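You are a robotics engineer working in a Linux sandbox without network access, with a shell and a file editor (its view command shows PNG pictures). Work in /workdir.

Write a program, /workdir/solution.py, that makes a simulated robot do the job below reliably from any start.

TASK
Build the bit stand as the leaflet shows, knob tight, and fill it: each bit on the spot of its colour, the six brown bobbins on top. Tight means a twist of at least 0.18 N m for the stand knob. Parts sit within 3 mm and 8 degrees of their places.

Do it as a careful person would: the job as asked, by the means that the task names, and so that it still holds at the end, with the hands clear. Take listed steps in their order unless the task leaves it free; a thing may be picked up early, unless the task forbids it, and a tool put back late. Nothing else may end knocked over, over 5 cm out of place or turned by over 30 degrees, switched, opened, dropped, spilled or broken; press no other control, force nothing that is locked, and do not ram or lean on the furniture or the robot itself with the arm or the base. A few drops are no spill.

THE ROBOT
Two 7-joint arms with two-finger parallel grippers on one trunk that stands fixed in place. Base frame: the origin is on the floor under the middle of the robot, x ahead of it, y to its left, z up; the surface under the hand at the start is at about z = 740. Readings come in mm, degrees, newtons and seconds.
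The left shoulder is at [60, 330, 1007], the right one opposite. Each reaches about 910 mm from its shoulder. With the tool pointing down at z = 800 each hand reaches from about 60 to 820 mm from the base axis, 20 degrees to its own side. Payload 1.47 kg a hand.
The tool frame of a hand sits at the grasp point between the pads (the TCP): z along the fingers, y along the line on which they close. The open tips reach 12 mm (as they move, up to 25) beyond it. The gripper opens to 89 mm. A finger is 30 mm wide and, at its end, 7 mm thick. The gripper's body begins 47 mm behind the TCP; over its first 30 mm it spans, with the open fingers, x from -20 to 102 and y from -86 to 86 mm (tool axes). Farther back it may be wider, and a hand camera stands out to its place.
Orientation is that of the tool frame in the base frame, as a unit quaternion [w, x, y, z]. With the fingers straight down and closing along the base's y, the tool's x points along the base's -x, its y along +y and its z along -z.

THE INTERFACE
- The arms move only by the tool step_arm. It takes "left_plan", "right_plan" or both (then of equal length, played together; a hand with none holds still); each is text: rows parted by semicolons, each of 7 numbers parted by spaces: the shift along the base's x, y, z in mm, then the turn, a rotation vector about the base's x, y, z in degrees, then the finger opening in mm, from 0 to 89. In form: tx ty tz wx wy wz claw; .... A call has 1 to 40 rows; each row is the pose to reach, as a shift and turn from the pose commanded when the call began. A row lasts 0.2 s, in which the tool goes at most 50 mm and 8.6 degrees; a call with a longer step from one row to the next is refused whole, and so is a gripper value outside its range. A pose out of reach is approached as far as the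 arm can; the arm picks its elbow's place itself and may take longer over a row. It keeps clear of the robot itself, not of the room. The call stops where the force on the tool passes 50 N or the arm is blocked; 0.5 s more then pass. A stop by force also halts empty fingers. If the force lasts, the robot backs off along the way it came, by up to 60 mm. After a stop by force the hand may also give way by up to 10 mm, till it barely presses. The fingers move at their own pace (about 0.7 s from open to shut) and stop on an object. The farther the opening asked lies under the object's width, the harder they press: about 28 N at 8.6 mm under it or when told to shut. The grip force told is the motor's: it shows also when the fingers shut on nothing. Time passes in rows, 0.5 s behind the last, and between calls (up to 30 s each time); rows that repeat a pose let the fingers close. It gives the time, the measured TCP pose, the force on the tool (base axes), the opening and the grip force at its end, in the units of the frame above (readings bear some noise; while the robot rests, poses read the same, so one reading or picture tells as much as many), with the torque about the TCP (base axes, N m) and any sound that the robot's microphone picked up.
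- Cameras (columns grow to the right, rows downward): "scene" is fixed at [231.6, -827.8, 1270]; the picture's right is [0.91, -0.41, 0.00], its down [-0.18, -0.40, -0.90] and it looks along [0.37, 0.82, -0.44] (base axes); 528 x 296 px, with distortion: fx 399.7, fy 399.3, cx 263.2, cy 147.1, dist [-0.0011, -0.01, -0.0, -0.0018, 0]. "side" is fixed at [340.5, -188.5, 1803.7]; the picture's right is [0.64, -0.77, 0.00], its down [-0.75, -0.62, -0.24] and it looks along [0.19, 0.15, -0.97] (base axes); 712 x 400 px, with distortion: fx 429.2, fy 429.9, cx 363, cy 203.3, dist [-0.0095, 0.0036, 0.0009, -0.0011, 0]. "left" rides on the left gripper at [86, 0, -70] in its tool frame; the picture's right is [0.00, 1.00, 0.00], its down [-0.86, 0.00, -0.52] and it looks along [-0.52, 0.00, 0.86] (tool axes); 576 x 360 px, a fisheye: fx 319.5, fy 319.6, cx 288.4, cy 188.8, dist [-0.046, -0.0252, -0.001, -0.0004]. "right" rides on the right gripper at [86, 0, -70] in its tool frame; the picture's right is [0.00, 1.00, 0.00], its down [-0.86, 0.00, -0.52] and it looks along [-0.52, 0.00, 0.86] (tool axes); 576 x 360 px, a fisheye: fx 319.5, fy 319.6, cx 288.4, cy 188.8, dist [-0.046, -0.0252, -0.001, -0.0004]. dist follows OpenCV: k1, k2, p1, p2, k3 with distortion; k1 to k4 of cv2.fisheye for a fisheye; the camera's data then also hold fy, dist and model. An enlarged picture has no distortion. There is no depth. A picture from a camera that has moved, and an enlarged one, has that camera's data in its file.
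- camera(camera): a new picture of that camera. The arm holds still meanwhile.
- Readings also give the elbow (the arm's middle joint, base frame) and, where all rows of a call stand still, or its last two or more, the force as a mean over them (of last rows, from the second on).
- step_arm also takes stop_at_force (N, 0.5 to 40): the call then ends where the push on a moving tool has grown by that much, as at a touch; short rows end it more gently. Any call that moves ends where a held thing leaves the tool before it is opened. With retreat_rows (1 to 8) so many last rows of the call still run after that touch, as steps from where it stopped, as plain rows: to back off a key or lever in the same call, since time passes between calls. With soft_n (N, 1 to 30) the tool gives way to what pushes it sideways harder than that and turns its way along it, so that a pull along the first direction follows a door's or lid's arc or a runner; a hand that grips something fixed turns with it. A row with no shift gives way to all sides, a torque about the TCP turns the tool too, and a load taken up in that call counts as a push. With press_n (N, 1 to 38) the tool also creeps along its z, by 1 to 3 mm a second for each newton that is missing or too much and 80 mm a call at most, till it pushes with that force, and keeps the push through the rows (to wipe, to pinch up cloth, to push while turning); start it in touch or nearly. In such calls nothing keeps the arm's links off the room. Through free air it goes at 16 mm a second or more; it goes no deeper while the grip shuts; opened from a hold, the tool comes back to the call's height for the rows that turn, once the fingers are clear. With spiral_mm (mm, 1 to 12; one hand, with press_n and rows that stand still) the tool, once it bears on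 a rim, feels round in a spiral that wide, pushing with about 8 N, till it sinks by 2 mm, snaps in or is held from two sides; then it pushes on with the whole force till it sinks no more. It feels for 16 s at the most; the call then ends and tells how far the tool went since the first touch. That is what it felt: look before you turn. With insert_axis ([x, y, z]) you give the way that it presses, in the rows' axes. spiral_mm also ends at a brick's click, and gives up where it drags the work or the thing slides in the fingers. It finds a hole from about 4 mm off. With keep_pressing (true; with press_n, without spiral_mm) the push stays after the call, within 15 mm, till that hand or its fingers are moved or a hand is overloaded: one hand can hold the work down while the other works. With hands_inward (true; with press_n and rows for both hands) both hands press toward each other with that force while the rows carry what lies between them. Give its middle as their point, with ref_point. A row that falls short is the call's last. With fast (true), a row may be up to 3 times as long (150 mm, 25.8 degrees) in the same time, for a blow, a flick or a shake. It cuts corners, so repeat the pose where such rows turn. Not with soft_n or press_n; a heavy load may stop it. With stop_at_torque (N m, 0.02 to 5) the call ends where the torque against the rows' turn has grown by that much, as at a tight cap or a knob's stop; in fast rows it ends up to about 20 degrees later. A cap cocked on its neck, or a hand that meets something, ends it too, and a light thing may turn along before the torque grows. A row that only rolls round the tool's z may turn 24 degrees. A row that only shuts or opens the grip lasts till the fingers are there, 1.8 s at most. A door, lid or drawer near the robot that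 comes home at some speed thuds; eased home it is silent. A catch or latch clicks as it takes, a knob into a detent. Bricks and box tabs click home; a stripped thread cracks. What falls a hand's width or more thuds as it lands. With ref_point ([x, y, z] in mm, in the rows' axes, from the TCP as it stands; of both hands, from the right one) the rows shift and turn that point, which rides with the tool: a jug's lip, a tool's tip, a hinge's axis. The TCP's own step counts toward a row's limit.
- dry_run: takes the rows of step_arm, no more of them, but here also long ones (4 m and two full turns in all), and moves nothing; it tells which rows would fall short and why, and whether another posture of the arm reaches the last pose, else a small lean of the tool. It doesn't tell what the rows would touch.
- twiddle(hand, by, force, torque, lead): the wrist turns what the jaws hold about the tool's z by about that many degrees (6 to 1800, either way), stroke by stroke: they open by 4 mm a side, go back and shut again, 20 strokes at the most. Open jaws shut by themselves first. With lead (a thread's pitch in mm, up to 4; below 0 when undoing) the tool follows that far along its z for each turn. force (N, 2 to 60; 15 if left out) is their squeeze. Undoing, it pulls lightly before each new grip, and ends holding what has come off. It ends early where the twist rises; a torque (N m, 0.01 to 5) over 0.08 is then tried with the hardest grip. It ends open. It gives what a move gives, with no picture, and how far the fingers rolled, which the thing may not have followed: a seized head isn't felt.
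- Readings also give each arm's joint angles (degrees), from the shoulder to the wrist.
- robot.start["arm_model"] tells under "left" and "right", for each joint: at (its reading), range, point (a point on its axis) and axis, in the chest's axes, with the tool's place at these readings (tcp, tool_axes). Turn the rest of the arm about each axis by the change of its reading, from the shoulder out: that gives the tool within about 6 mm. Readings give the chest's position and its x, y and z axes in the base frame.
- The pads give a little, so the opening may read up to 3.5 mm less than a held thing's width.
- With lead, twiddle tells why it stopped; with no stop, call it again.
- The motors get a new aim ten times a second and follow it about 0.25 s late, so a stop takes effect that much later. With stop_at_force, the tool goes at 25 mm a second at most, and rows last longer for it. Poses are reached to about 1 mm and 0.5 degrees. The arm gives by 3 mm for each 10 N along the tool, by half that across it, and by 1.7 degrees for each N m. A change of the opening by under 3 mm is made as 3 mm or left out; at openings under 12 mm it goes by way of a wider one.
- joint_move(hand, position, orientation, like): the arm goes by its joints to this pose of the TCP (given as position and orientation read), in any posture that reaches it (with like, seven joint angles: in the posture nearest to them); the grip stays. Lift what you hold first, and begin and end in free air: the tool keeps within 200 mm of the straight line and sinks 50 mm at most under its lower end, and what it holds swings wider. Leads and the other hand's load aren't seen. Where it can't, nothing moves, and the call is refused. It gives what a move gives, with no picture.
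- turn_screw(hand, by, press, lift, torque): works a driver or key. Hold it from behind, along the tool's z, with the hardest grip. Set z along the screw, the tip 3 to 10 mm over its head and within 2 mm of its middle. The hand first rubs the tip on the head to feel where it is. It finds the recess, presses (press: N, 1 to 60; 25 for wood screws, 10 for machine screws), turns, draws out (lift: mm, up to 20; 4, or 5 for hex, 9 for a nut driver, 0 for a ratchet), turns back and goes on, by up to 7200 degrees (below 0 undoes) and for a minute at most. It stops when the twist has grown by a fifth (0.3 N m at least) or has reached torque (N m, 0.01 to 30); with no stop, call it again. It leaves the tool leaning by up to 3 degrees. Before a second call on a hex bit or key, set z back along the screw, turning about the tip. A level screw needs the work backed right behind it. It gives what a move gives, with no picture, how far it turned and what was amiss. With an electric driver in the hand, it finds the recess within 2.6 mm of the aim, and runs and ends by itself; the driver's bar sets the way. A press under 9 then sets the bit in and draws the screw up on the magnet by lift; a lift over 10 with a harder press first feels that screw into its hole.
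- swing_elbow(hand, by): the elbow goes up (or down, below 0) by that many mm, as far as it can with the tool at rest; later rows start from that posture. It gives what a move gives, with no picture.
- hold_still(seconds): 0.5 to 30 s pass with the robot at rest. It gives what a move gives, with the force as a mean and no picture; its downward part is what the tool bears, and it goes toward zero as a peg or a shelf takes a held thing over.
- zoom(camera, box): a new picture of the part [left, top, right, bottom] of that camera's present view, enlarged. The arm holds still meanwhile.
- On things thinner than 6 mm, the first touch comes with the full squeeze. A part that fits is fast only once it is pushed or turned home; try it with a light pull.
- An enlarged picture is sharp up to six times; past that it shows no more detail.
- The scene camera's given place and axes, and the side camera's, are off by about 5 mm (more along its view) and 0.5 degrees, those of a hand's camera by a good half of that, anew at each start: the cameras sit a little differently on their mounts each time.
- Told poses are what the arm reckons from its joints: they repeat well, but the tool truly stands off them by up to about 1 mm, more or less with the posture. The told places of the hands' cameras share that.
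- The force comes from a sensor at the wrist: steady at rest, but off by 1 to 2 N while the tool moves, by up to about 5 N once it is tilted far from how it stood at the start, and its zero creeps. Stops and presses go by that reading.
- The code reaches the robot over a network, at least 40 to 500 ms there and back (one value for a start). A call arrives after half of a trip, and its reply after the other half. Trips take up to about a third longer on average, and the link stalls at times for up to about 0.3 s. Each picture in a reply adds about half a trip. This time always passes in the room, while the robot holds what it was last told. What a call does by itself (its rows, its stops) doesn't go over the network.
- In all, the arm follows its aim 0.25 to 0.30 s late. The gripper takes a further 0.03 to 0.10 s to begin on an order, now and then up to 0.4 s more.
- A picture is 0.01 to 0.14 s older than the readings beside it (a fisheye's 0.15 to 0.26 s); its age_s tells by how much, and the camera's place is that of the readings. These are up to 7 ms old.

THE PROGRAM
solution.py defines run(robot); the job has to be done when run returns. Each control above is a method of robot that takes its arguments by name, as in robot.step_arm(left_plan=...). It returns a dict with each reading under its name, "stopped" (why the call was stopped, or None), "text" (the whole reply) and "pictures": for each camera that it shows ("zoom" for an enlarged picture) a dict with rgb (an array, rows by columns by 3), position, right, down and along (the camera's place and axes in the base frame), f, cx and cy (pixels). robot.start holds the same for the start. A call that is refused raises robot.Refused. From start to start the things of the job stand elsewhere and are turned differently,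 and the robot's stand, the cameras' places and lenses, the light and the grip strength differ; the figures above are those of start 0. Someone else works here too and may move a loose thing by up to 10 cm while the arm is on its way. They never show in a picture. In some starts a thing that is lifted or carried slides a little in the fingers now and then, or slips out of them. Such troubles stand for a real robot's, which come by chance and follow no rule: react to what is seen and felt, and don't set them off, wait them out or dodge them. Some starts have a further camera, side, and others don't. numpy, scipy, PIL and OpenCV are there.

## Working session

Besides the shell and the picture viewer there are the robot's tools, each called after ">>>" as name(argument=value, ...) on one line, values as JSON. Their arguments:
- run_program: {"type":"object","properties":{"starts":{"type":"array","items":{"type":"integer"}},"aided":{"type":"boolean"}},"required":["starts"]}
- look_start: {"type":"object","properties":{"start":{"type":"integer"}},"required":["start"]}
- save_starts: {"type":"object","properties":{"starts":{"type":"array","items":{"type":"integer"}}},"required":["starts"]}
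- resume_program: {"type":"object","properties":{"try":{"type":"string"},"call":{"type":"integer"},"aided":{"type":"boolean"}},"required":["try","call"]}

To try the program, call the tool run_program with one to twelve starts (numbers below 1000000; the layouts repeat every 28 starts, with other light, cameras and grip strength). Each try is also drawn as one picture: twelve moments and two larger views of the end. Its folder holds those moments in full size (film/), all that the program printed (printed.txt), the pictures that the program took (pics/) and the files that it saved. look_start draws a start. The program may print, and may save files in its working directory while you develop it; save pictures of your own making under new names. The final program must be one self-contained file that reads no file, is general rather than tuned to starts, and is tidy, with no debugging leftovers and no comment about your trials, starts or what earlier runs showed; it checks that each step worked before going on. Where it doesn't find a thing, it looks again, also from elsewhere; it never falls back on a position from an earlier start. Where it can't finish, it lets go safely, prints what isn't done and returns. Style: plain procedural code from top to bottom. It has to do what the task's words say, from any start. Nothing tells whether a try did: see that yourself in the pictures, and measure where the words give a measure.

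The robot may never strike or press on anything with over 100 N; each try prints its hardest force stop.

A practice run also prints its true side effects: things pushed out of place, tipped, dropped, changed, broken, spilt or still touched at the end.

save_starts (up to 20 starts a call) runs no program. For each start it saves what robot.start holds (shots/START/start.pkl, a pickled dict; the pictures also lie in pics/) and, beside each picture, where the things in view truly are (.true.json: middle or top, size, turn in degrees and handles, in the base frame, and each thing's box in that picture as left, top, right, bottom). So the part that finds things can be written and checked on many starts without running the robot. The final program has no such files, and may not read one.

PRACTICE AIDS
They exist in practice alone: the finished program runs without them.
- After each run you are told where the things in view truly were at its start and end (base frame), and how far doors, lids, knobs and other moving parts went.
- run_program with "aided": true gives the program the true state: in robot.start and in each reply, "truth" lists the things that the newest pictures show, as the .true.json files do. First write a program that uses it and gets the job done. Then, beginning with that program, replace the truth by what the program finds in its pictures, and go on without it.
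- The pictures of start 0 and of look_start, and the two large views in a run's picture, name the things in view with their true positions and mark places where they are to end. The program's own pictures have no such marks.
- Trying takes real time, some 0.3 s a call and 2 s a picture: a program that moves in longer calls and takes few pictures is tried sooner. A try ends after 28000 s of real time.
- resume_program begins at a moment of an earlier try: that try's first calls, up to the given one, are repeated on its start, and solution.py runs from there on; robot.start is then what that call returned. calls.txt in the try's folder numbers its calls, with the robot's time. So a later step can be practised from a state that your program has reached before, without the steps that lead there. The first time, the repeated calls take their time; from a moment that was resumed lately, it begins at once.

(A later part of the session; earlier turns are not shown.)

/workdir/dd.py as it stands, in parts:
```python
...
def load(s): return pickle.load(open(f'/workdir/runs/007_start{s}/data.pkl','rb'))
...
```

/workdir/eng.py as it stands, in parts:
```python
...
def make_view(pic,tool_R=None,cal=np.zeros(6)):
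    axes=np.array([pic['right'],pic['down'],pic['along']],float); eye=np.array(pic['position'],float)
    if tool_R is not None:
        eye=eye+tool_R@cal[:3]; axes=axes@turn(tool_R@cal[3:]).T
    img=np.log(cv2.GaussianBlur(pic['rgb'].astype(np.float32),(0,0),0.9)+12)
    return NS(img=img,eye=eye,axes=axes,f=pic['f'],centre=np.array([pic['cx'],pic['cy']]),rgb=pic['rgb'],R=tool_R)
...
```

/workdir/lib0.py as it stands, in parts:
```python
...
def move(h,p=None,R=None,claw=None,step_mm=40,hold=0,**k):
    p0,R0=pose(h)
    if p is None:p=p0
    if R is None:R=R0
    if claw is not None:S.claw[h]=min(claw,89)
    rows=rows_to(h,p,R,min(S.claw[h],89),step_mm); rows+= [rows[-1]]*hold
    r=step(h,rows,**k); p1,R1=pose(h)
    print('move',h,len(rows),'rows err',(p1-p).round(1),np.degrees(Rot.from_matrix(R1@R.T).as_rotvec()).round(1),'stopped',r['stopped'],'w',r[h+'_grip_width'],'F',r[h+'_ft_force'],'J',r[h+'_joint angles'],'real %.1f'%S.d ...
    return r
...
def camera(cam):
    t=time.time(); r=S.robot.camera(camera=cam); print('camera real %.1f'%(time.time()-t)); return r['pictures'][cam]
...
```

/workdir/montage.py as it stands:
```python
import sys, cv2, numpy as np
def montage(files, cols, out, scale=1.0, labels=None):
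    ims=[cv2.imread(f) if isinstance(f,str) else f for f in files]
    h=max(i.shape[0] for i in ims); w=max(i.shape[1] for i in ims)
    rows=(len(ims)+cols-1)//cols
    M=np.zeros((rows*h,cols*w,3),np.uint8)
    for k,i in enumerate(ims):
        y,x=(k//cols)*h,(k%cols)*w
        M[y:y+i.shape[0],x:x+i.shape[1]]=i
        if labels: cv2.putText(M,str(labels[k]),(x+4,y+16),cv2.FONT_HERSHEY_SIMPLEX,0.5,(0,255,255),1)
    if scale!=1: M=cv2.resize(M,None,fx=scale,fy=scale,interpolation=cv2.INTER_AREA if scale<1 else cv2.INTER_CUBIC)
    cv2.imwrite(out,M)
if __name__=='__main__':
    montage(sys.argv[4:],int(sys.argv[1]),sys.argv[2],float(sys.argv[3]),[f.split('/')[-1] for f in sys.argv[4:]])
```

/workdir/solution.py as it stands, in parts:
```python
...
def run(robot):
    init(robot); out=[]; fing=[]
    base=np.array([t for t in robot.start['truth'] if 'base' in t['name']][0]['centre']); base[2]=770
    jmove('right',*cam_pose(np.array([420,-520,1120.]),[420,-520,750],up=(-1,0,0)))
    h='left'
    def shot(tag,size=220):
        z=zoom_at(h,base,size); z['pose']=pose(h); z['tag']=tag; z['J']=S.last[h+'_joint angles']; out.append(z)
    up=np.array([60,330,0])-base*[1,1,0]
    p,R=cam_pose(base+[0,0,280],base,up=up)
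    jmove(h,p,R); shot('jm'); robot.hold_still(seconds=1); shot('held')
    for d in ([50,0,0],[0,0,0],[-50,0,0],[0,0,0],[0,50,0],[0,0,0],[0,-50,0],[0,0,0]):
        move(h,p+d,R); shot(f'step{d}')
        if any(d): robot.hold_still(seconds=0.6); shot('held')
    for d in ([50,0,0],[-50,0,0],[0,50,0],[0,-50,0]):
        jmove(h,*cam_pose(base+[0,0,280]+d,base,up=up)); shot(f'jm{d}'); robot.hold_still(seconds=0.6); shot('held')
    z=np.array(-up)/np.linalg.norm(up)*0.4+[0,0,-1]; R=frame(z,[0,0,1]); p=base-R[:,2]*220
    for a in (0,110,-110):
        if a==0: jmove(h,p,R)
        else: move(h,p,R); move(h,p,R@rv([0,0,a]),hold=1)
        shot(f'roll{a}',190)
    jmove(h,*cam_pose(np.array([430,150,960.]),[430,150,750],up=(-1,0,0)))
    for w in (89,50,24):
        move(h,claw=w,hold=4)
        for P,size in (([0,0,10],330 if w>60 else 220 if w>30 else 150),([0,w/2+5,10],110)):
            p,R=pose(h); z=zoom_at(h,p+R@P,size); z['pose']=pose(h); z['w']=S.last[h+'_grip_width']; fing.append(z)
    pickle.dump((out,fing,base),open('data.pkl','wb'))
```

```bash
mkdir -p /workdir/src && cd /workdir/src && cat > a_head.py <<'EOF'
"""Builds the bit stand and fills it. Lengths are in mm, angles in degrees, poses are (position, rotation matrix)."""
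from types import SimpleNamespace as Record

import cv2
import numpy as np
from scipy.optimize import least_squares
from scipy.spatial.transform import Rotation

cv2.setNumThreads(1)

HANDS = ("left", "right")
UP = np.array([0.0, 0.0, 1.0])
TABLE = 740.0
CRUISE = 975.0  # height of the TCP for long moves

rig = Record()  # the robot, its latest readings and its calibration
world = Record()  # what is known about the things on the table


class Setback(Exception):
    """A step did not work out; its caller looks again and repeats it."""


# ---------------------------------------------------------------- geometry

def length(v):
    return np.linalg.norm(v, axis=-1)


def unit(v):
    v = np.asarray(v, float)
    return v / np.maximum(length(v), 1e-9)[..., None]


def turn(vector):
    return Rotation.from_rotvec(np.array(vector, float), degrees=True).as_matrix()


def turn_between(old, new):
    return Rotation.from_matrix(new @ np.swapaxes(old, -1, -2)).as_rotvec(degrees=True)


def spin(angle):
    return turn(np.multiply.outer(angle, UP))


def heading(angle):
    return spin(angle)[..., 0]


def azimuth(v):
    return np.degrees(np.arctan2(v[..., 1], v[..., 0]))


def wrap(angle, period=360.0):
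    return (angle + period / 2) % period - period / 2


def flat(v):
    return np.asarray(v, float) * [1, 1, 0]


def at_height(point, z):
    return flat(point) + z * UP


def frame(z, x=(1, 0.12, 0.05)):
    """The rotation with this z axis whose x axis is nearest to x."""
    z = unit(z)
    x = unit(x - z * np.sum(z * x, -1, keepdims=True))
    return np.stack([x, np.cross(z, x), z], -1)


def ring(radius, z, centre=(0, 0), count=32):
    return radius * heading(np.arange(count) * 360 / count) + [centre[0], centre[1], z]


def solid(profile, centre=(0, 0), count=32):
    """Points on a convex turned body; the profile lists (height, radius)."""
    return np.vstack([ring(radius, z, centre, count) for z, radius in profile])


def grid(*axes):
    return np.stack(np.meshgrid(*axes, indexing="ij"), -1)
EOF
cat > b_arm.py <<'EOF'


# ---------------------------------------------------------------- arms

def connect(robot):
    start = robot.start
    rig.robot, rig.reply = robot, start
    rig.claw = {hand: min(start[hand + "_grip_width"], 89) for hand in HANDS}
    rig.lens = {hand: start["pictures"].get(hand) or robot.camera(camera=hand)["pictures"][hand] for hand in HANDS}
    rig.offset = {hand: np.zeros(6) for hand in HANDS}
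    rig.arm = {}
    chest, chest_axes = np.array(start["chest position"]), np.array(start["chest axes"])
    for hand in HANDS:
        model = start["arm_model"][hand]
        rig.arm[hand] = Record(
            at=np.array(model["at"]), range=np.array(model["range"]), points=chest + model["point"] @ chest_axes,
            axes=unit(model["axis"] @ chest_axes), tcp=chest + model["tcp"] @ chest_axes,
            tool=(model["tool_axes"] @ chest_axes).T)


def shoulder(hand):
    return rig.arm[hand].points[0]


def other(hand):
    return "left" if hand == "right" else "right"


def pose(hand):
    w, x, y, z = rig.reply[hand + "_orientation"]
    return np.array(rig.reply[hand + "_position"], float), Rotation.from_quat([x, y, z, w]).as_matrix()


def opening(hand):
    return rig.reply[hand + "_grip_width"]


def forward(hand, joints):
    """For rows of joint angles: the tool's poses, and a point and an axis for every joint."""
    arm = rig.arm[hand]
    turns = turn(((joints - arm.at)[..., None] * arm.axes).reshape(-1, 3)).reshape(-1, 7, 3, 3)
    R, shift = np.tile(np.eye(3), (len(joints), 1, 1)), 0
    points, axes = [], []
    for i in range(7):
        points.append(R @ arm.points[i] + shift)
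        axes.append(R @ arm.axes[i])
        R = R @ turns[:, i]
        shift = points[i] - R @ arm.points[i]
    return R @ arm.tcp + shift, R @ arm.tool, np.stack(points, 1), np.stack(axes, 1)


def postures(hand, p, R):
    """Elbow-up joint angles for rows of tool poses, and how many degrees each leaves to spare (below 0: out of reach)."""
    arm = rig.arm[hand]
    p, R = np.reshape(p, (-1, 3)), np.reshape(R, (-1, 3, 3))
    joints = np.tile([0.0, 15, 0, 100, 0, 55, 0], (len(p), 1))
    joints[:, 0] = arm.axes[0, 2] * azimuth(p - 247 * R[:, :, 2] - shoulder(hand))
    stiffness = np.array([0, 0, 0.3, 0, 0.1, 0])
    for i in range(32):
        tcp, tool, points, axes = forward(hand, joints)
        miss = np.hstack([(p - tcp) / 300, np.cross(tool[:, :, 2], R[:, :, 2])])
        swing = np.cross(tool[:, None, :, 2], np.cross(axes, tool[:, None, :, 2]))
        J = np.concatenate([np.cross(axes, tcp[:, None] - points) / 300, swing], 2)[:, :6]
        JJ = J @ J.transpose(0, 2, 1)
        pull = -np.radians(joints[:, :6]) * stiffness * (i < 24)
        wish = J @ miss[..., None] + 1e-3 * pull[..., None]
        change = np.degrees(np.linalg.solve(JJ + 1e-3 * np.eye(6), wish)[..., 0])
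        joints[:, :6] += change * np.minimum(1, 20 / (np.abs(change).max(1, keepdims=True) + 1e-9))
    tcp, tool, _, axes = forward(hand, joints)
    joints[:, 6] = np.sum(turn_between(tool, R) * axes[:, 6], 1)
    spare = np.minimum(joints - arm.range[:, 0], arm.range[:, 1] - joints).min(1)
    spare = np.minimum(spare, joints[:, 3] - 30)
    missed = (length(p - tcp) > 1) | (np.sum(tool[:, :, 2] * R[:, :, 2], 1) < 0.9999)
    return joints, np.where(missed, -99, spare)


def command(name, **arguments):
    try:
        rig.reply = getattr(rig.robot, name)(**arguments)
    except rig.robot.Refused as refusal:
        raise Setback(f"{name} was refused: {refusal}")
    return rig.reply


def play(hand, rows, **options):
    """Plays rows of (shift, turn) at the present opening; tells why the call stopped, if it did."""
    plan = "; ".join(" ".join(f"{v:.3f}" for v in [*row, rig.claw[hand]]) for row in rows)
    return command("step_arm", **{hand + "_plan": plan}, **options)["stopped"]


def glide(hand, p, R=None, stride=40.0, rest=0, **options):
    """Moves the tool along a straight line, then lets it rest for so many rows."""
    p0, R0 = pose(hand)
    whole = np.r_[p - p0, np.zeros(3) if R is None else turn_between(R0, R)]
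    count = int(np.clip(np.ceil(max(length(whole[:3]) / stride, length(whole[3:]) / 8)), 1, 40 - rest))
    return play(hand, [whole * min(k / count, 1) for k in range(1, count + rest + 1)], **options)


def nudge(hand, shift, **options):
    return glide(hand, pose(hand)[0] + shift, **options)


def set_claw(hand, width):
    rig.claw[hand] = float(np.clip(width, 0, 89))
    play(hand, np.zeros((3, 6)))


def joint_move(hand, p, R):
    x, y, z, w = Rotation.from_matrix(R).as_quat()
    reply = command("joint_move", hand=hand, position=[float(v) for v in p], orientation=[float(v) for v in (w, x, y, z)],
                    like=[float(v) for v in postures(hand, p, R)[0][0]])
    if reply["stopped"]:
        raise Setback(f"the {hand} arm was stopped on its way")
EOF
cat > c_eye.py <<'EOF'


# ---------------------------------------------------------------- hand cameras

CAMERA_AT = np.array([86.0, 0.0, -70.0])
CAMERA_AXES = frame([-0.517, 0, 0.856], [0, 1, 0])


def camera_pose(eye, target, outward):
    """The tool pose that puts the camera at eye, looking at target, with the fingers on the side opposite to outward."""
    along = unit(target - eye)
    R = frame(along, np.cross(along, outward)) @ CAMERA_AXES.T
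    return eye - R @ CAMERA_AT, R


def look(hand, target, span, wait=0.6):
    """An enlarged picture that shows about span mm around the target."""
    if wait:
        command("hold_still", seconds=wait)
    p, R = pose(hand)
    lens = rig.lens[hand]
    x, y, z = ray = (R.T @ (target - p) - CAMERA_AT - rig.offset[hand][:3]) @ CAMERA_AXES
    angle = np.arctan2(np.hypot(x, y), z)
    radius = lens["f"] * angle * (1 + lens["dist"][0] * angle ** 2 + lens["dist"][1] * angle ** 4)
    half = int(np.clip(lens["f"] * np.arctan(span / 2 / length(ray)), 40, 170))
    height, width = lens["rgb"].shape[:2]
    middle = np.clip([lens["cx"], lens["cy"]] + radius * unit([x, y]), half, [width - half, height - half])
    u, v = (int(c) for c in middle)
    picture = command("zoom", camera=hand, box=[u - half, v - half, u + half, v + half])["pictures"]["zoom"]
    return view_of(picture, hand, R)


def view_of(picture, hand, tool):
    axes = np.array([picture["right"], picture["down"], picture["along"]], float)
    smooth = cv2.GaussianBlur(picture["rgb"].astype(np.float32), (0, 0), 0.9)
    view = Record(image=np.log(smooth + 12), eye=np.array(picture["position"], float), axes=axes, f=picture["f"],
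                  centre=np.array([picture["cx"], picture["cy"]]), hand=hand, tool=tool)
    view.tcp = view.eye - tool @ CAMERA_AT
    return shifted(view, rig.offset[hand])


def shifted(view, offset):
    """The view from a camera that sits off its told place by this shift and turn in the tool's axes."""
    return Record(**{**vars(view), "eye": view.eye + view.tool @ offset[:3], "axes": view.axes @ turn(view.tool @ offset[3:]).T})


def project(view, points):
    c = (points - view.eye) @ view.axes.T
    return c[..., :2] / np.maximum(c[..., 2:], 1) * view.f + view.centre


def inside(view, pixels, margin=3):
    return ((pixels > margin) & (pixels < np.array(view.image.shape[1::-1]) - 1 - margin)).all(-1)


def sample(image, pixels):
    pixels = pixels.astype(np.float32)
    return cv2.remap(image, pixels[..., 0], pixels[..., 1], cv2.INTER_LINEAR, borderMode=cv2.BORDER_REPLICATE)


# ---------------------------------------------------------------- fitting a shape's outline to pictures
# A shape is a list of convex parts (points, rank). A part of rank above 0 hides the outlines of parts of no higher rank.

def hull(view, points):
    pixels = project(view, points)
    order = cv2.convexHull(pixels.astype(np.float32), returnPoints=False)[:, 0]
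    order = np.append(order, order[0])
    sides = np.diff(pixels[order], axis=0)
    return Record(points=points[order], pixels=pixels[order], sides=length(sides) + 1e-9, normals=unit(sides[:, ::-1] * [1, -1]),
                  low=pixels.min(0), high=pixels.max(0))


def covers(part, pixels):
    return (pixels @ part.normals.T - np.sum(part.pixels[:-1] * part.normals, 1)).max(1) < 1.5


def outline(view, shape, p, R, screens=()):
    """Points along the visible outline of a shape, and its normals in the picture. Screens are bodies in front of it."""
    parts = [(hull(view, points @ R.T + p), rank) for points, rank in shape]
    blocks = parts + [(hull(view, points), np.inf) for points in screens]
    found_points, found_normals = [], []
    for part, rank in parts:
        ends = np.cumsum(part.sides)
        along = np.arange(1, ends[-1], max(2.5, ends[-1] / 300))
        k = np.searchsorted(ends, along)
        share = ((ends[k] - along) / part.sides[k])[:, None]
        points = part.points[k] * share + part.points[k + 1] * (1 - share)
        pixels = project(view, points)
        keep = inside(view, pixels)
        for block, block_rank in blocks:
            if block is not part and block_rank >= max(rank, 1) and (block.low < part.high).all() and (block.high > part.low).all():
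                keep &= ~covers(block, pixels)
        found_points.append(points[keep])
        found_normals.append(part.normals[k][keep])
    return np.vstack(found_points), np.vstack(found_normals)


def edge_profiles(view, points, normals, reach):
    """How clear (0 to 1) an edge along the outline is, at every half pixel across it."""
    steps = np.arange(-reach - 1, reach + 1.01, 0.5)
    line = project(view, points)[:, None] + steps[None, :, None] * normals[:, None]
    tangents = (normals[:, ::-1] * [1, -1])[:, None]
    before, here, after = (sample(view.image, line + k * tangents) for k in (-1.5, 0, 1.5))
    mean = (before + here + after) / 3
    strength = np.maximum(length(mean[:, 4:] - mean[:, :-4]) / 2 - 0.7 * length(after - before)[:, 2:-2] / 3, 0)
    return strength / (strength + 0.04)


def outline_motion(view, points, normals, pivot):
    """The pixels that outline points move along their normals for each mm of shift and degree of turn."""
    c = (points - view.eye) @ view.axes.T
    gain = np.c_[normals, -np.sum(normals * c[:, :2], 1) / c[:, 2]] * (view.f / c[:, 2:]) @ view.axes
    return np.c_[gain, np.radians(np.cross(points - pivot, gain))]


def profile_at(profiles, offsets):
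    rows, width = profiles.shape
    columns = np.clip(np.rint(offsets * 2 + (width - 1) / 2).astype(np.int32), 0, width - 1)
    return profiles.ravel()[columns + np.arange(rows) * width]


def nearest_edges(profiles, offsets):
    rows, width = np.arange(len(profiles)), profiles.shape[1]
    steps = (np.arange(width) - (width - 1) / 2) / 2
    k = np.clip((profiles * np.exp(-0.5 * ((steps - offsets[:, None]) / 1.5) ** 2)).argmax(1), 2, width - 3)
    for _ in range(2):
        left, here, right = profiles[rows, k - 1], profiles[rows, k], profiles[rows, k + 1]
        k = np.clip(k + (right > here) - (left > np.maximum(here, right)), 2, width - 3)
    left, here, right = profiles[rows, k - 2], profiles[rows, k], profiles[rows, k + 2]
    return steps[k] + np.clip(0.5 * (left - right) / np.minimum(left - 2 * here + right, -1e-4), -0.5, 0.5), here


def freedom(shifts=(0, 0, 0), turns=(0, 0, 0), axes=np.eye(3)):
    """The ways in which a fit may change a pose, each by its likely amount, along and about the given axes."""
    return np.array([np.r_[axes[:, i] * s, 0, 0, 0] for i, s in enumerate(shifts) if s]
                    + [np.r_[0, 0, 0, axes[:, i] * a] for i, a in enumerate(turns) if a])


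def fit(views, shape, p, R, ways, screens=(), scales=(1, 0.3, 0.1)):
    """The pose near (p, R) in which the shape's outline lies best on edges in all views, and how well it does (0 to 1)."""
    chance = np.random.default_rng(0)
    total, score = np.zeros(len(ways)), 0.0
    for scale in scales:
        traces = [(view, *outline(view, shape, p, R, screens)) for view in views]
        motion = np.vstack([outline_motion(*trace, p) for trace in traces]) @ ways.T
        if len(motion) < 20:
            return p, R, 0.0
        reach = int(np.clip(2.5 * scale * length(motion).max() + 3, 5, 80))
        profiles = np.vstack([edge_profiles(*trace, reach) for trace in traces if len(trace[1])])
        some = slice(None, None, max(1, len(motion) // 250))
        change, spread = np.zeros(len(ways)), np.eye(len(ways)) * scale ** 2
        blur = scale * np.sqrt(np.mean(length(motion) ** 2))
        while blur > 0.7:
            blurred = cv2.GaussianBlur(profiles[some], (0, 0), sigmaX=max(0.6 * blur, 1), sigmaY=0.01)
            trials = np.vstack([change, chance.multivariate_normal(change, spread, 500)])
            merit = profile_at(blurred, trials @ motion[some].T).mean(1) - 0.003 * length(trials + total) ** 2
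            best = trials[np.argsort(-merit)[:25]]
            change, spread, blur = best[:5].mean(0), 0.6 * np.cov(best.T) + 0.25 * spread, 0.62 * blur
        for _ in range(3):
            edges, clarity = nearest_edges(profiles, motion @ change)
            weight = clarity ** 2 / (1 + ((edges - motion @ change) / 0.7) ** 2)
            change = np.linalg.solve(motion.T @ (weight[:, None] * motion) + np.eye(len(ways)), motion.T @ (weight * edges) - total)
        total += change
        p, R = p + change @ ways[:, :3], turn(change @ ways[:, 3:]) @ R
        score = float(profile_at(profiles, motion @ change).mean())
    return p, R, score
EOF
cd /workdir && cat > build.py <<'EOF'
import glob
open('/workdir/main.py','w').write(''.join(open(f).read() for f in sorted(glob.glob('/workdir/src/[a-z]_*.py'))))
EOF
python build.py && cat > off.py <<'EOF'
"offline helpers"
import pickle,numpy as np,cv2,time
import main as M
from main import *
from montage import montage
np.set_printoptions(precision=2,suppress=True,linewidth=200)
def fake(s=0):
    st=pickle.load(open(f'/workdir/shots/{s}/start.pkl','rb')); connect(Record(start=st,Refused=KeyError)); return st
def rgb_of(view,g=0.7): return np.clip((np.clip(np.exp(view.image)-12,0,255)[...,::-1]/255.)**g*255,0,255).astype(np.uint8).copy()
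def draw(view,shape,p,R,im=None,col=(0,255,0),screens=()):
    if im is None: im=rgb_of(view)
    X,N=outline(view,shape,p,R,screens)
    for u,v in project(view,X): cv2.circle(im,(int(round(u)),int(round(v))),0,col,-1)
    return im
EOF
cat > t1.py <<'EOF'
from off import *
fake(0)
for hand,sg in (('left',1),('right',-1)):
  for P in ([400,150*sg,750],[400,0,750],[420,250*sg,750],[600,100*sg,760],[760,100*sg,760],[560,-40,810],[690,-40,810]):
    P=np.array(P,float); out=''
    for lean,cam in ((60,1),(45,1),(30,-1),(45,-1)):
        az=np.arange(0,360,15); z=heading(az)*np.sin(np.radians(lean))-UP*np.cos(np.radians(lean))
        R=frame(z,UP*cam); t=time.time(); q,sp=postures(hand,P-R@[-10,0,19],R); dt=time.time()-t
        out+=f' {lean*cam:3d} '+''.join('#' if s>15 else '+' if s>5 else '.' if s>-50 else ' ' for s in sp)+'|'
    print(hand,P,out,'%.3f'%dt)
az=np.arange(0,360,30); z=heading(az)*np.sin(np.radians(60))-UP*0.5
print(np.c_[az,postures('left',np.tile([400,150,750],(12,1)),frame(z,UP))[0]].round())
z=heading(az)*0.5-UP*0.866
print(np.c_[az,postures('left',np.tile([620,-40,820],(12,1)),frame(z,-UP))[0]].round())
print(postures('left',*pose('left')),postures('right',*pose('right')),rig.reply['right_joint angles'])
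EOF
python t1.py
```

```text
left [400. 150. 750.]   60 .++####++...++####++....|  45 ########+...++#######+++| -30 ######################.#| -45 ######################.#| 0.009
left [400.   0. 750.]   60 +#######   +######++.#.+|  45 #######++..+############| -30 ####################...#| -45 #####################.##| 0.009
left [420. 250. 750.]   60 ..+++###++...++####++...|  45 +#######++...++#######++| -30 #######################.| -45 #######################.| 0.010
left [600. 100. 760.]   60 +#####.        .#####+##|  45 #######.      .#########| -30 ########+    #########..| -45 #######        #######..| 0.011
left [760. 100. 760.]   60 ####              ######|  45 ####.             ######| -30 ####.             #####.| -45 ####.             ####+.| 0.010
left [560. -40. 810.]   60 #####          #########|  45 #####+        .#########| -30 ######.       ########+#| -45 #####.         ######..#| 0.009
left [690. -40. 810.]   60 ###+             #######|  45 ####             #######| -30 ####             #####.#| -45 ####             #####.#| 0.009
right [ 400. -150.  750.]   60 .....++####++...++####++|  45 #+++#######++...+#######| -30 ##.#####################| -45 ##.#####################| 0.010
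right [400.   0. 750.]   60 ++.#.++######+   #######|  45 #############+..++######| -30 ##...###################| -45 ###.####################| 0.009
right [ 420. -250.  750.]   60 ....++####++...++###+++.|  45 +++#######++...++#######| -30 #.######################| -45 #.######################| 0.009
right [ 600. -100.  760.]   60 +##+#####.        .#####|  45 ##########.      .######| -30 #..#########    +#######| -45 #..#######        ######| 0.009
right [ 760. -100.  760.]   60 #######              ###|  45 #######             .###| -30 #.#####             .###| -45 #.+####             .###| 0.010
right [560. -40. 810.]   60 #+#+######         #####|  45 ###########       ######| -30 ##.#########+   +#######| -45 ##..#######       ######| 0.009
right [690. -40. 810.]   60 ########            +###|  45 ########            ####| -30 ##+#####.           ####| -45 #..#####            ####| 0.009
[[   0.   49.   16.   -2.  159. -131.   56.  176.]
 [  30.   60.   23.   -5.  145.  -87.   58.  166.]
 [  60.   62.   32.   -7.  128.  -54.   67.  158.]
 [  90.   54.   42.   -6.  108.  -32.   83.  158.]
 [ 120.   42.   50.   -3.   90.  -16.   97.  166.]
 [ 150.   29.   54.   -0.   82.   -1.  103.  179.]
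 [ 180.   16.   51.    3.   88.   14.   98. -167.]
 [ 210.    4.   43.    5.  105.   30.   85. -159.]
 [ 240.   -5.   34.    7.  125.   50.   69. -158.]
 [ 270.   -5.   24.    6.  143.   82.   59. -165.]
 [ 300.    5.   17.    2.  157.  124.   56. -175.]
 [ 330.   26.   55.   -1.  161.   -4.  -96.   -2.]]
[[   0.   46.   37.  -12.  100.  -30.   22. -116.]
 [  30.   47.   43.   -9.   85.  -31.   46.  -88.]
 [  60.   47.   57.   -7.   59.  -25.   73.  -69.]
 [  90.   45.   77.  -18.   21.   -5.  101.  -52.]
 [ 120.   40.   77.  -10.   20.   -2.  109.  -25.]
 [ 150.   33.   76.    1.   20.    0.  111.    3.]
 [ 180.   26.   77.   12.   20.    3.  108.   31.]
 [ 210.   23.   81.   14.   13.   11.  102.   58.]
 [ 240.   20.   53.    7.   67.   26.   66.   73.]
 [ 270.   20.   41.   10.   90.   32.   40.   93.]
 [ 300.   22.   36.   12.  103.   26.   17.  127.]
 [ 330.   36.   35.   -3.  107.   -3.    8. -173.]]
(array([[  25.05,  -12.41,    0.  ,  116.03,    0.01,   76.38, -154.97]]), array([20.03])) (array([[  14.8 ,  -25.81,    0.  ,  123.51,   -0.03,   82.19, -165.29]]), array([9.71])) [76.1, -39.7, -42.5, 121.9, -25.6, 89.6, -139.0]
```

```bash
cd /workdir && ls *.py tmp | head -80; python - <<'EOF'
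import pickle,numpy as np
c=pickle.load(open('/workdir/tmp/cals.pkl','rb'))
for k,v in c.items(): print(k,v[:3].round(1),np.degrees(v[3:]).round(2))
EOF
```

```text
build.py
dd.py
eng.py
kin.py
lib0.py
main.py
montage.py
off.py
solution.py
t1.py
t_base.py
t_kin.py
t_prof.py
t_surv.py

tmp:
cals.pkl
grip.pkl
log_361_-153.txt
log_375_-113.txt
log_395_-242.txt
log_416_-204.txt
log_425_-183.txt
log_434_-161.txt
log_439_-147.txt
log_440_-679.txt
m.png
m2.png
(0, 'right') [-2.4  2.3  3.6] [ 0.3  -0.04  0.26]
(0, 'left') [ 0.8  1.  -5.4] [ 0.01  0.63 -0.03]
(1, 'right') [-1.3 -1.6 -1.3] [ 0.06  0.01 -0.09]
(1, 'left') [ 3.8  0.9 -3.5] [-0.08 -0.   -0.04]
(3, 'right') [-2.7  3.6  2.3] [0.44 0.49 0.31]
(3, 'left') [ 3.6  2.4 -4. ] [0.29 0.35 0.45]
(5, 'right') [1.3 0.3 2. ] [ 0.01 -0.4   0.31]
(5, 'left') [1.  2.  3.2] [ 0.34 -0.01  0.4 ]
(7, 'right') [ 0.9 -2.4 -1.4] [0.08 0.16 0.21]
(7, 'left') [ 2.7 -1.2  0.1] [-0.32 -0.44 -0.06]
(9, 'right') [-0.7  2.7  3.7] [-0.16  0.16 -0.1 ]
(9, 'left') [-2.7  0.1  1.3] [ 0.06 -0.2  -0.13]
(12, 'right') [ 7.7 -3.8 -6.5] [-0.45  0.17 -0.16]
(12, 'left') [0.8 2.8 1.5] [-0.21 -0.47  0.06]
(13, 'right') [-1.8  1.3  2. ] [-0.11 -0.06  0.11]
(13, 'left') [-0.  -3.3  0.3] [-0.36  0.06 -0.03]
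```

```bash
cd /workdir/src && cat > d_models.py <<'EOF'


# ---------------------------------------------------------------- shapes of the parts and of the hand

SHANK = 1.6  # radius
HEADS = {  # (height above the shank's tip, radius)
    "grey": [(32.5, 11), (39.3, 11), (41, 3)],
    "green": [(29.5, 5), (41.5, 9.5)],
    "blue": [(36.2 + 8 * np.sin(a), 8 * np.cos(a)) for a in np.radians(np.arange(-75, 91, 15))],
    "orange": [(28, 6.5), (39, 6.5), (41.5, 5.9), (44.5, 4.2), (48, 1.3)],
    "pink": [(29.6, 8), (42.6, 8)],
    "purple": [(31.5, 8.5), (33.6, 11), (38.8, 11), (41, 8.5)],
    "red": [(30.7, 9.8), (42, 9.8)],
    "yellow": [(33, 10.8), (41, 10.8)],
    "black": [(27, 6), (42, 6), (47.2, 3)],
    "white": [(28.2, 7), (35.6, 7), (48.2, 1)],
    "brown": [(28.8, 6.5), (41.8, 6.5)],
}
SPOTS = ("white", "black", "yellow", "red", "purple", "pink", "orange", "blue", "green", "grey")  # anticlockwise from above
SOCKET_HEIGHT, SOCKET_RADIUS, MOUTH_RADIUS = 12.0, 5.1, 2.75
BASE_SOCKETS = ring(66, 0, count=10)


def bit_shape(colour):
    return [(solid([(0, SHANK), (HEADS[colour][0][0], SHANK)], count=16), 1), (solid(HEADS[colour]), 2)]


def socket_shape(foot):
    top = foot[2] + SOCKET_HEIGHT
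    return [(solid([(foot[2], SOCKET_RADIUS), (top - 0.5, SOCKET_RADIUS), (top, SOCKET_RADIUS - 0.5)], foot), 1),
            (ring(MOUTH_RADIUS, top, foot), 2)]


def base_shape():
    return [part for foot in BASE_SOCKETS for part in [(ring(14.2, 0, foot), 0)] + socket_shape(foot)]


def finger_drop(width):
    """How much less far the fingers reach at this opening than when nearly shut."""
    return 54.9 - np.sqrt(55 ** 2 - (width / 2 - 9) ** 2)


def finger_shape(width):
    shape = []
    for half, inner, outer, back, front, corner in ((15, 0, 2, -13.5, 23.5, 3), (16, 2, 7, -15.5, 25, 4)):
        arc = corner * heading(np.arange(0, 91, 22.5))[:, :2]
        quarter = arc + [half - corner, (front - back) / 2 - corner]
        rim = np.vstack([quarter * signs for signs in ((1, 1), (1, -1), (-1, 1), (-1, -1))])
        rim[:, 1] += (front + back) / 2 - finger_drop(width)
        for side in (-1, 1):
            faces = [np.insert(rim, 1, side * (width / 2 + y), 1) for y in (inner, outer)]
            shape.append((np.vstack(faces), 2 if inner == 0 else 1))
    return shape
EOF
cd /workdir && python build.py && cat > t2.py <<'EOF'
from off import *
fake(0)
out,fing,base=pickle.load(open('runs/008_start0/data.pkl','rb'))
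ims=[]
for z in fing:
    p,R=z['pose']; v=view_of(z,'left',R); w=z['w']
    p1,R1,sc=fit([v],finger_shape(w),v.tcp,R,freedom((4,4,4),axes=R))
    p2,R2,sc2=fit([v],finger_shape(w),p1,R,freedom((1,1,1),(.5,.5,.5),axes=R))
    print(w,R.T@(v.tcp-p1),sc,'|',R.T@(v.tcp-p2),R.T@turn_between(R2,R),sc2, v.tcp-p)
    ims.append(draw(v,finger_shape(w),p1,R1))
montage(ims,3,'tmp/m.png')
EOF
python t2.py
```

```text
88.8 [ 3.27  1.13 -3.38] 0.6888699531555176 | [ 3.38  1.39 -3.51] [0.55 1.16 0.62] 0.7169365286827087 [ 0.33 -0.08 -0.21]
88.8 [ 4.39  0.47 -4.94] 0.6563260555267334 | [ 4.99  0.62 -4.6 ] [-0.17 -0.52  0.71] 0.6672679781913757 [ 0.33 -0.08 -0.21]
49.9 [ 3.28  1.05 -3.47] 0.6955540180206299 | [ 3.19  1.03 -3.5 ] [-0.14  0.63 -0.04] 0.6950477957725525 [ 0.33 -0.08 -0.21]
49.9 [ 3.46  1.01 -3.68] 0.674690842628479 | [ 3.81  0.95 -3.75] [-0.33 -0.29  0.27] 0.7158637046813965 [ 0.33 -0.08 -0.21]
24.0 [ 3.43  1.05 -3.65] 0.7023680806159973 | [ 3.35  1.05 -3.71] [-0.05  0.68 -0.03] 0.701370894908905 [ 0.33 -0.08 -0.21]
24.0 [ 3.7   0.97 -4.01] 0.754135012626648 | [ 4.34  0.84 -4.83] [-0.26  0.21 -0.08] 0.7639133334159851 [ 0.33 -0.08 -0.21]
```

View /workdir/tmp/m.png

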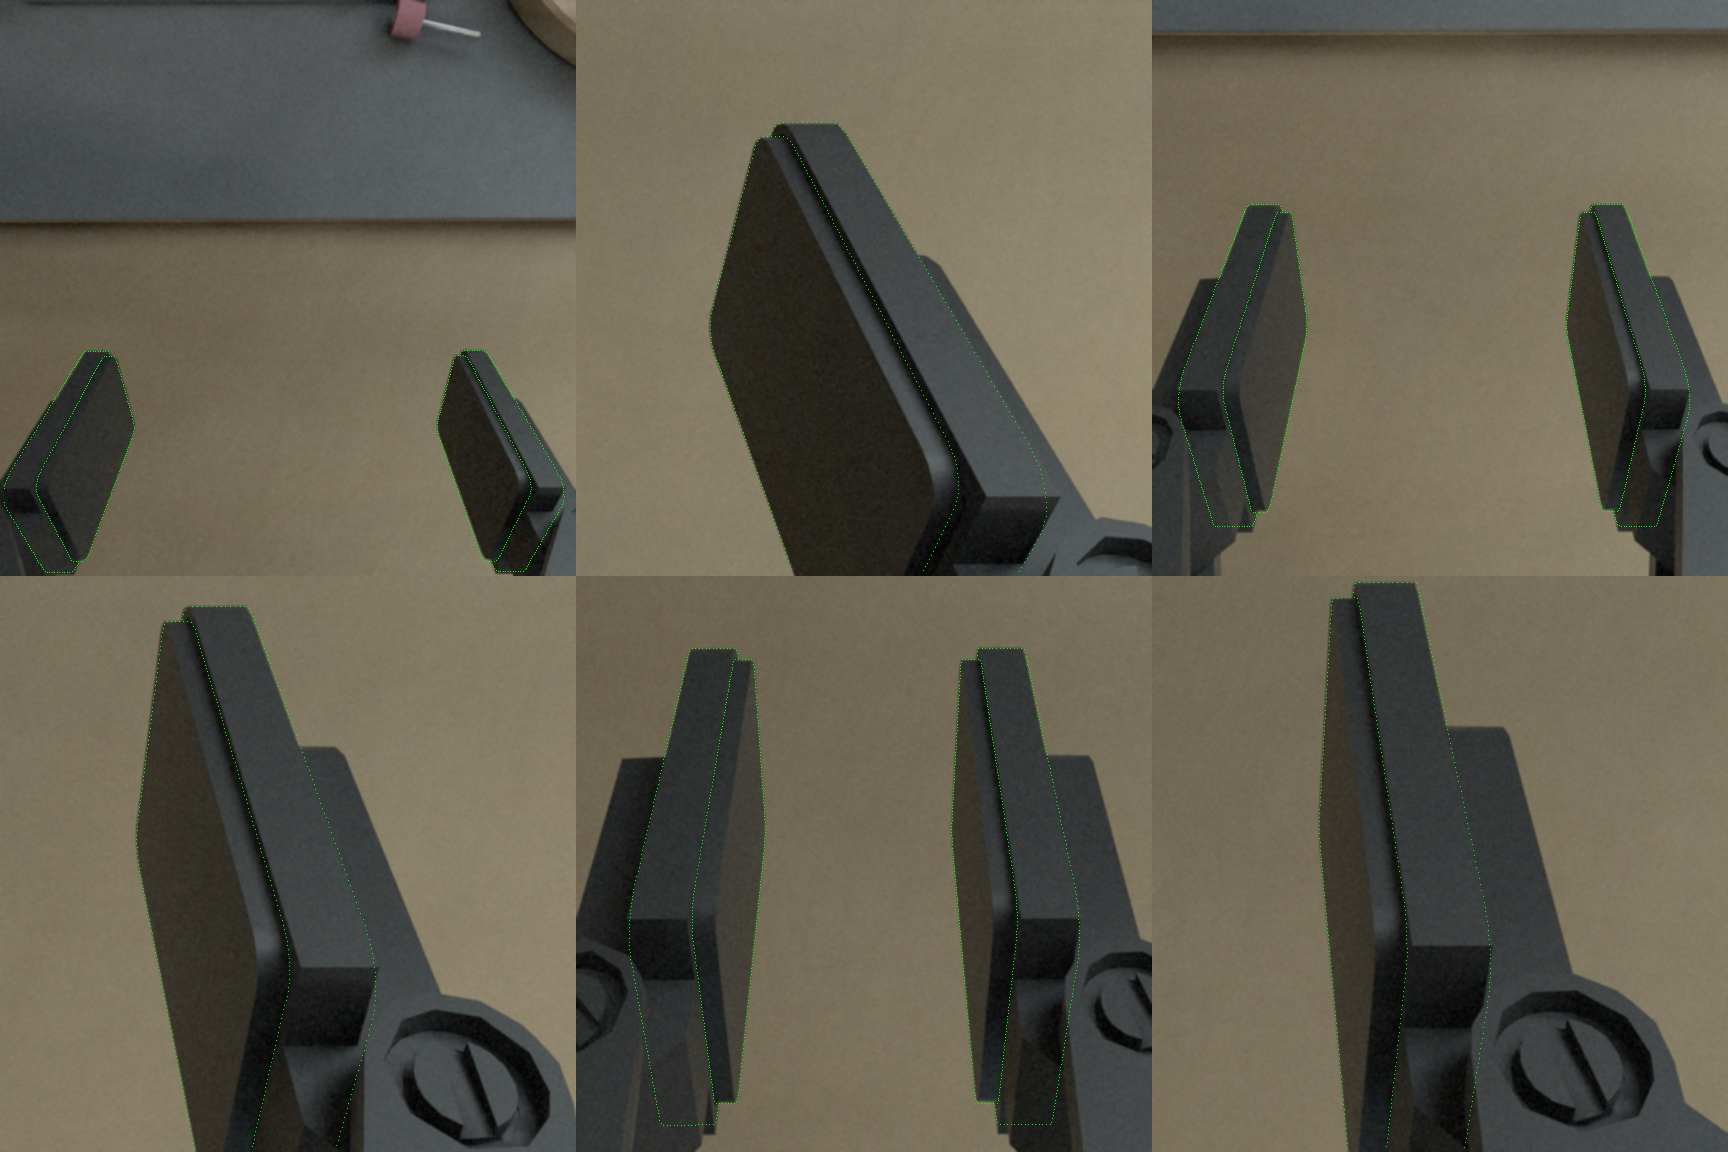

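```bash
cd /workdir && cat > t3.py <<'EOF'
from off import *
for s in range(14):
    st=fake(s); o=''
    for h in HANDS:
        p,R=pose(h); c=rig.lens[h]
        A=R.T@np.array([c['right'],c['down'],c['along']]).T
        o+=f"{R.T@(c['position']-p)} {turn_between(CAMERA_AXES,A)} f {c['f']} {c['cx']} {c['cy']} {c['rgb'].shape[:2]} | "
    print(s,o,st['chest position'],st['arm_model']['left']['point'][0],'side' in st['pictures'])
EOF
python t3.py
```

```text
0 [ 86.1  -0.3 -70.1] [-0.03 -0.01  0.07] f 319.5 288.4 188.8 (360, 576) | [ 85.46   0.07 -69.77] [0.05 0.05 0.17] f 319.5 288.4 188.8 (360, 576) |  [-0.0, 0.1, 1006.9] [60.0, 330.0, 0.0] True
1 [ 86.24  -0.03 -69.73] [ 0.1  -0.08 -0.06] f 319.5 288.4 188.8 (360, 576) | [ 86.8   0.  -69.7] [ 0.06 -0.06 -0.03] f 319.5 288.4 188.8 (360, 576) |  [0.1, -0.0, 1006.9] [60.0, 330.0, 0.0] True
2 [ 86.6   0.2 -69.8] [ 0.03 -0.01 -0.  ] f 319.5 288.4 188.8 (360, 576) | [ 87.     0.57 -69.7 ] [ 0.1  -0.03  0.05] f 319.5 288.4 188.8 (360, 576) |  [-0.1, -0.0, 1006.9] [60.0, 330.0, 0.0] True
3 [ 86.4   0.1 -69.8] [ 0.   -0.12  0.06] f 319.5 288.4 188.8 (360, 576) | [ 86.6  -0.9 -70. ] [ 0.01 -0.17  0.02] f 319.5 288.4 188.8 (360, 576) |  [-0.1, 0.1, 1006.8] [60.0, 330.0, 0.0] True
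4 [ 86.4    0.07 -69.8 ] [-0.03  0.    0.07] f 319.5 288.4 188.8 (360, 576) | [ 86.4    0.53 -69.7 ] [-0.02  0.04  0.08] f 319.5 288.4 188.8 (360, 576) |  [0.0, -0.0, 1006.9] [60.0, 330.0, 0.0] True
5 [ 86.1    0.14 -69.8 ] [ 0.11 -0.01 -0.05] f 319.5 288.4 188.8 (360, 576) | [ 86.16  -0.84 -69.87] [-0.    0.07 -0.02] f 319.5 288.4 188.8 (360, 576) |  [-0.0, 0.1, 1006.9] [60.0, 330.0, 0.0] True
6 [ 86.44   0.24 -69.83] [0.04 0.02 0.06] f 319.5 288.4 188.8 (360, 576) | [ 86.8    0.28 -69.8 ] [-0.02  0.03  0.05] f 319.5 288.4 188.8 (360, 576) |  [0.0, 0.1, 1006.8] [60.0, 330.0, 0.0] True
7 [ 85.9   -0.07 -69.9 ] [-0.01  0.03  0.  ] f 319.5 288.4 188.8 (360, 576) | [ 86.1    0.57 -69.5 ] [-0.08 -0.05  0.03] f 319.5 288.4 188.8 (360, 576) |  [-0.1, 0.1, 1007.1] [60.0, 330.0, 0.0] True
8 [ 86.4   0.2 -69.9] [-0.06  0.03  0.09] f 319.5 288.4 188.8 (360, 576) | [ 86.3    0.64 -69.7 ] [-0.02  0.06  0.11] f 319.5 288.4 188.8 (360, 576) |  [-0.0, -0.0, 1007.0] [60.0, 330.0, 0.0] True
9 [ 86.4    0.17 -69.9 ] [0.11 0.01 0.01] f 319.5 288.4 188.8 (360, 576) | [ 86.8   0.3 -69.6] [ 0.07  0.02 -0.05] f 319.5 288.4 188.8 (360, 576) |  [-0.2, -0.1, 1007.0] [60.0, 330.0, 0.0] True
10 [ 86.1  -0.1 -69.9] [-0.05  0.01 -0.05] f 319.5 288.4 188.8 (360, 576) | [ 86.76   0.3  -69.57] [-0.02  0.05  0.  ] f 319.5 288.4 188.8 (360, 576) |  [0.1, 0.1, 1007.2] [60.0, 330.0, 0.0] True
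11 [ 86.24  -0.07 -69.93] [ 0.09 -0.07  0.08] f 319.5 288.4 188.8 (360, 576) | [ 85.7   -0.23 -69.9 ] [ 0.01 -0.05  0.05] f 319.5 288.4 188.8 (360, 576) |  [0.0, 0.0, 1006.9] [60.0, 330.0, 0.0] True
12 [ 86.5   -0.03 -69.9 ] [ 0.02 -0.03  0.07] f 319.5 288.4 188.8 (360, 576) | [ 85.8  -0.5 -68.9] [0.01 0.02 0.04] f 319.5 288.4 188.8 (360, 576) |  [0.1, -0.0, 1006.8] [60.0, 330.0, 0.0] True
13 [ 86.4   -0.16 -69.6 ] [-0.03 -0.03 -0.04] f 319.5 288.4 188.8 (360, 576) | [ 85.66  -0.62 -69.77] [-0.13 -0.   -0.05] f 319.5 288.4 188.8 (360, 576) |  [-0.0, 0.1, 1006.9] [60.0, 330.0, 0.0] True
```

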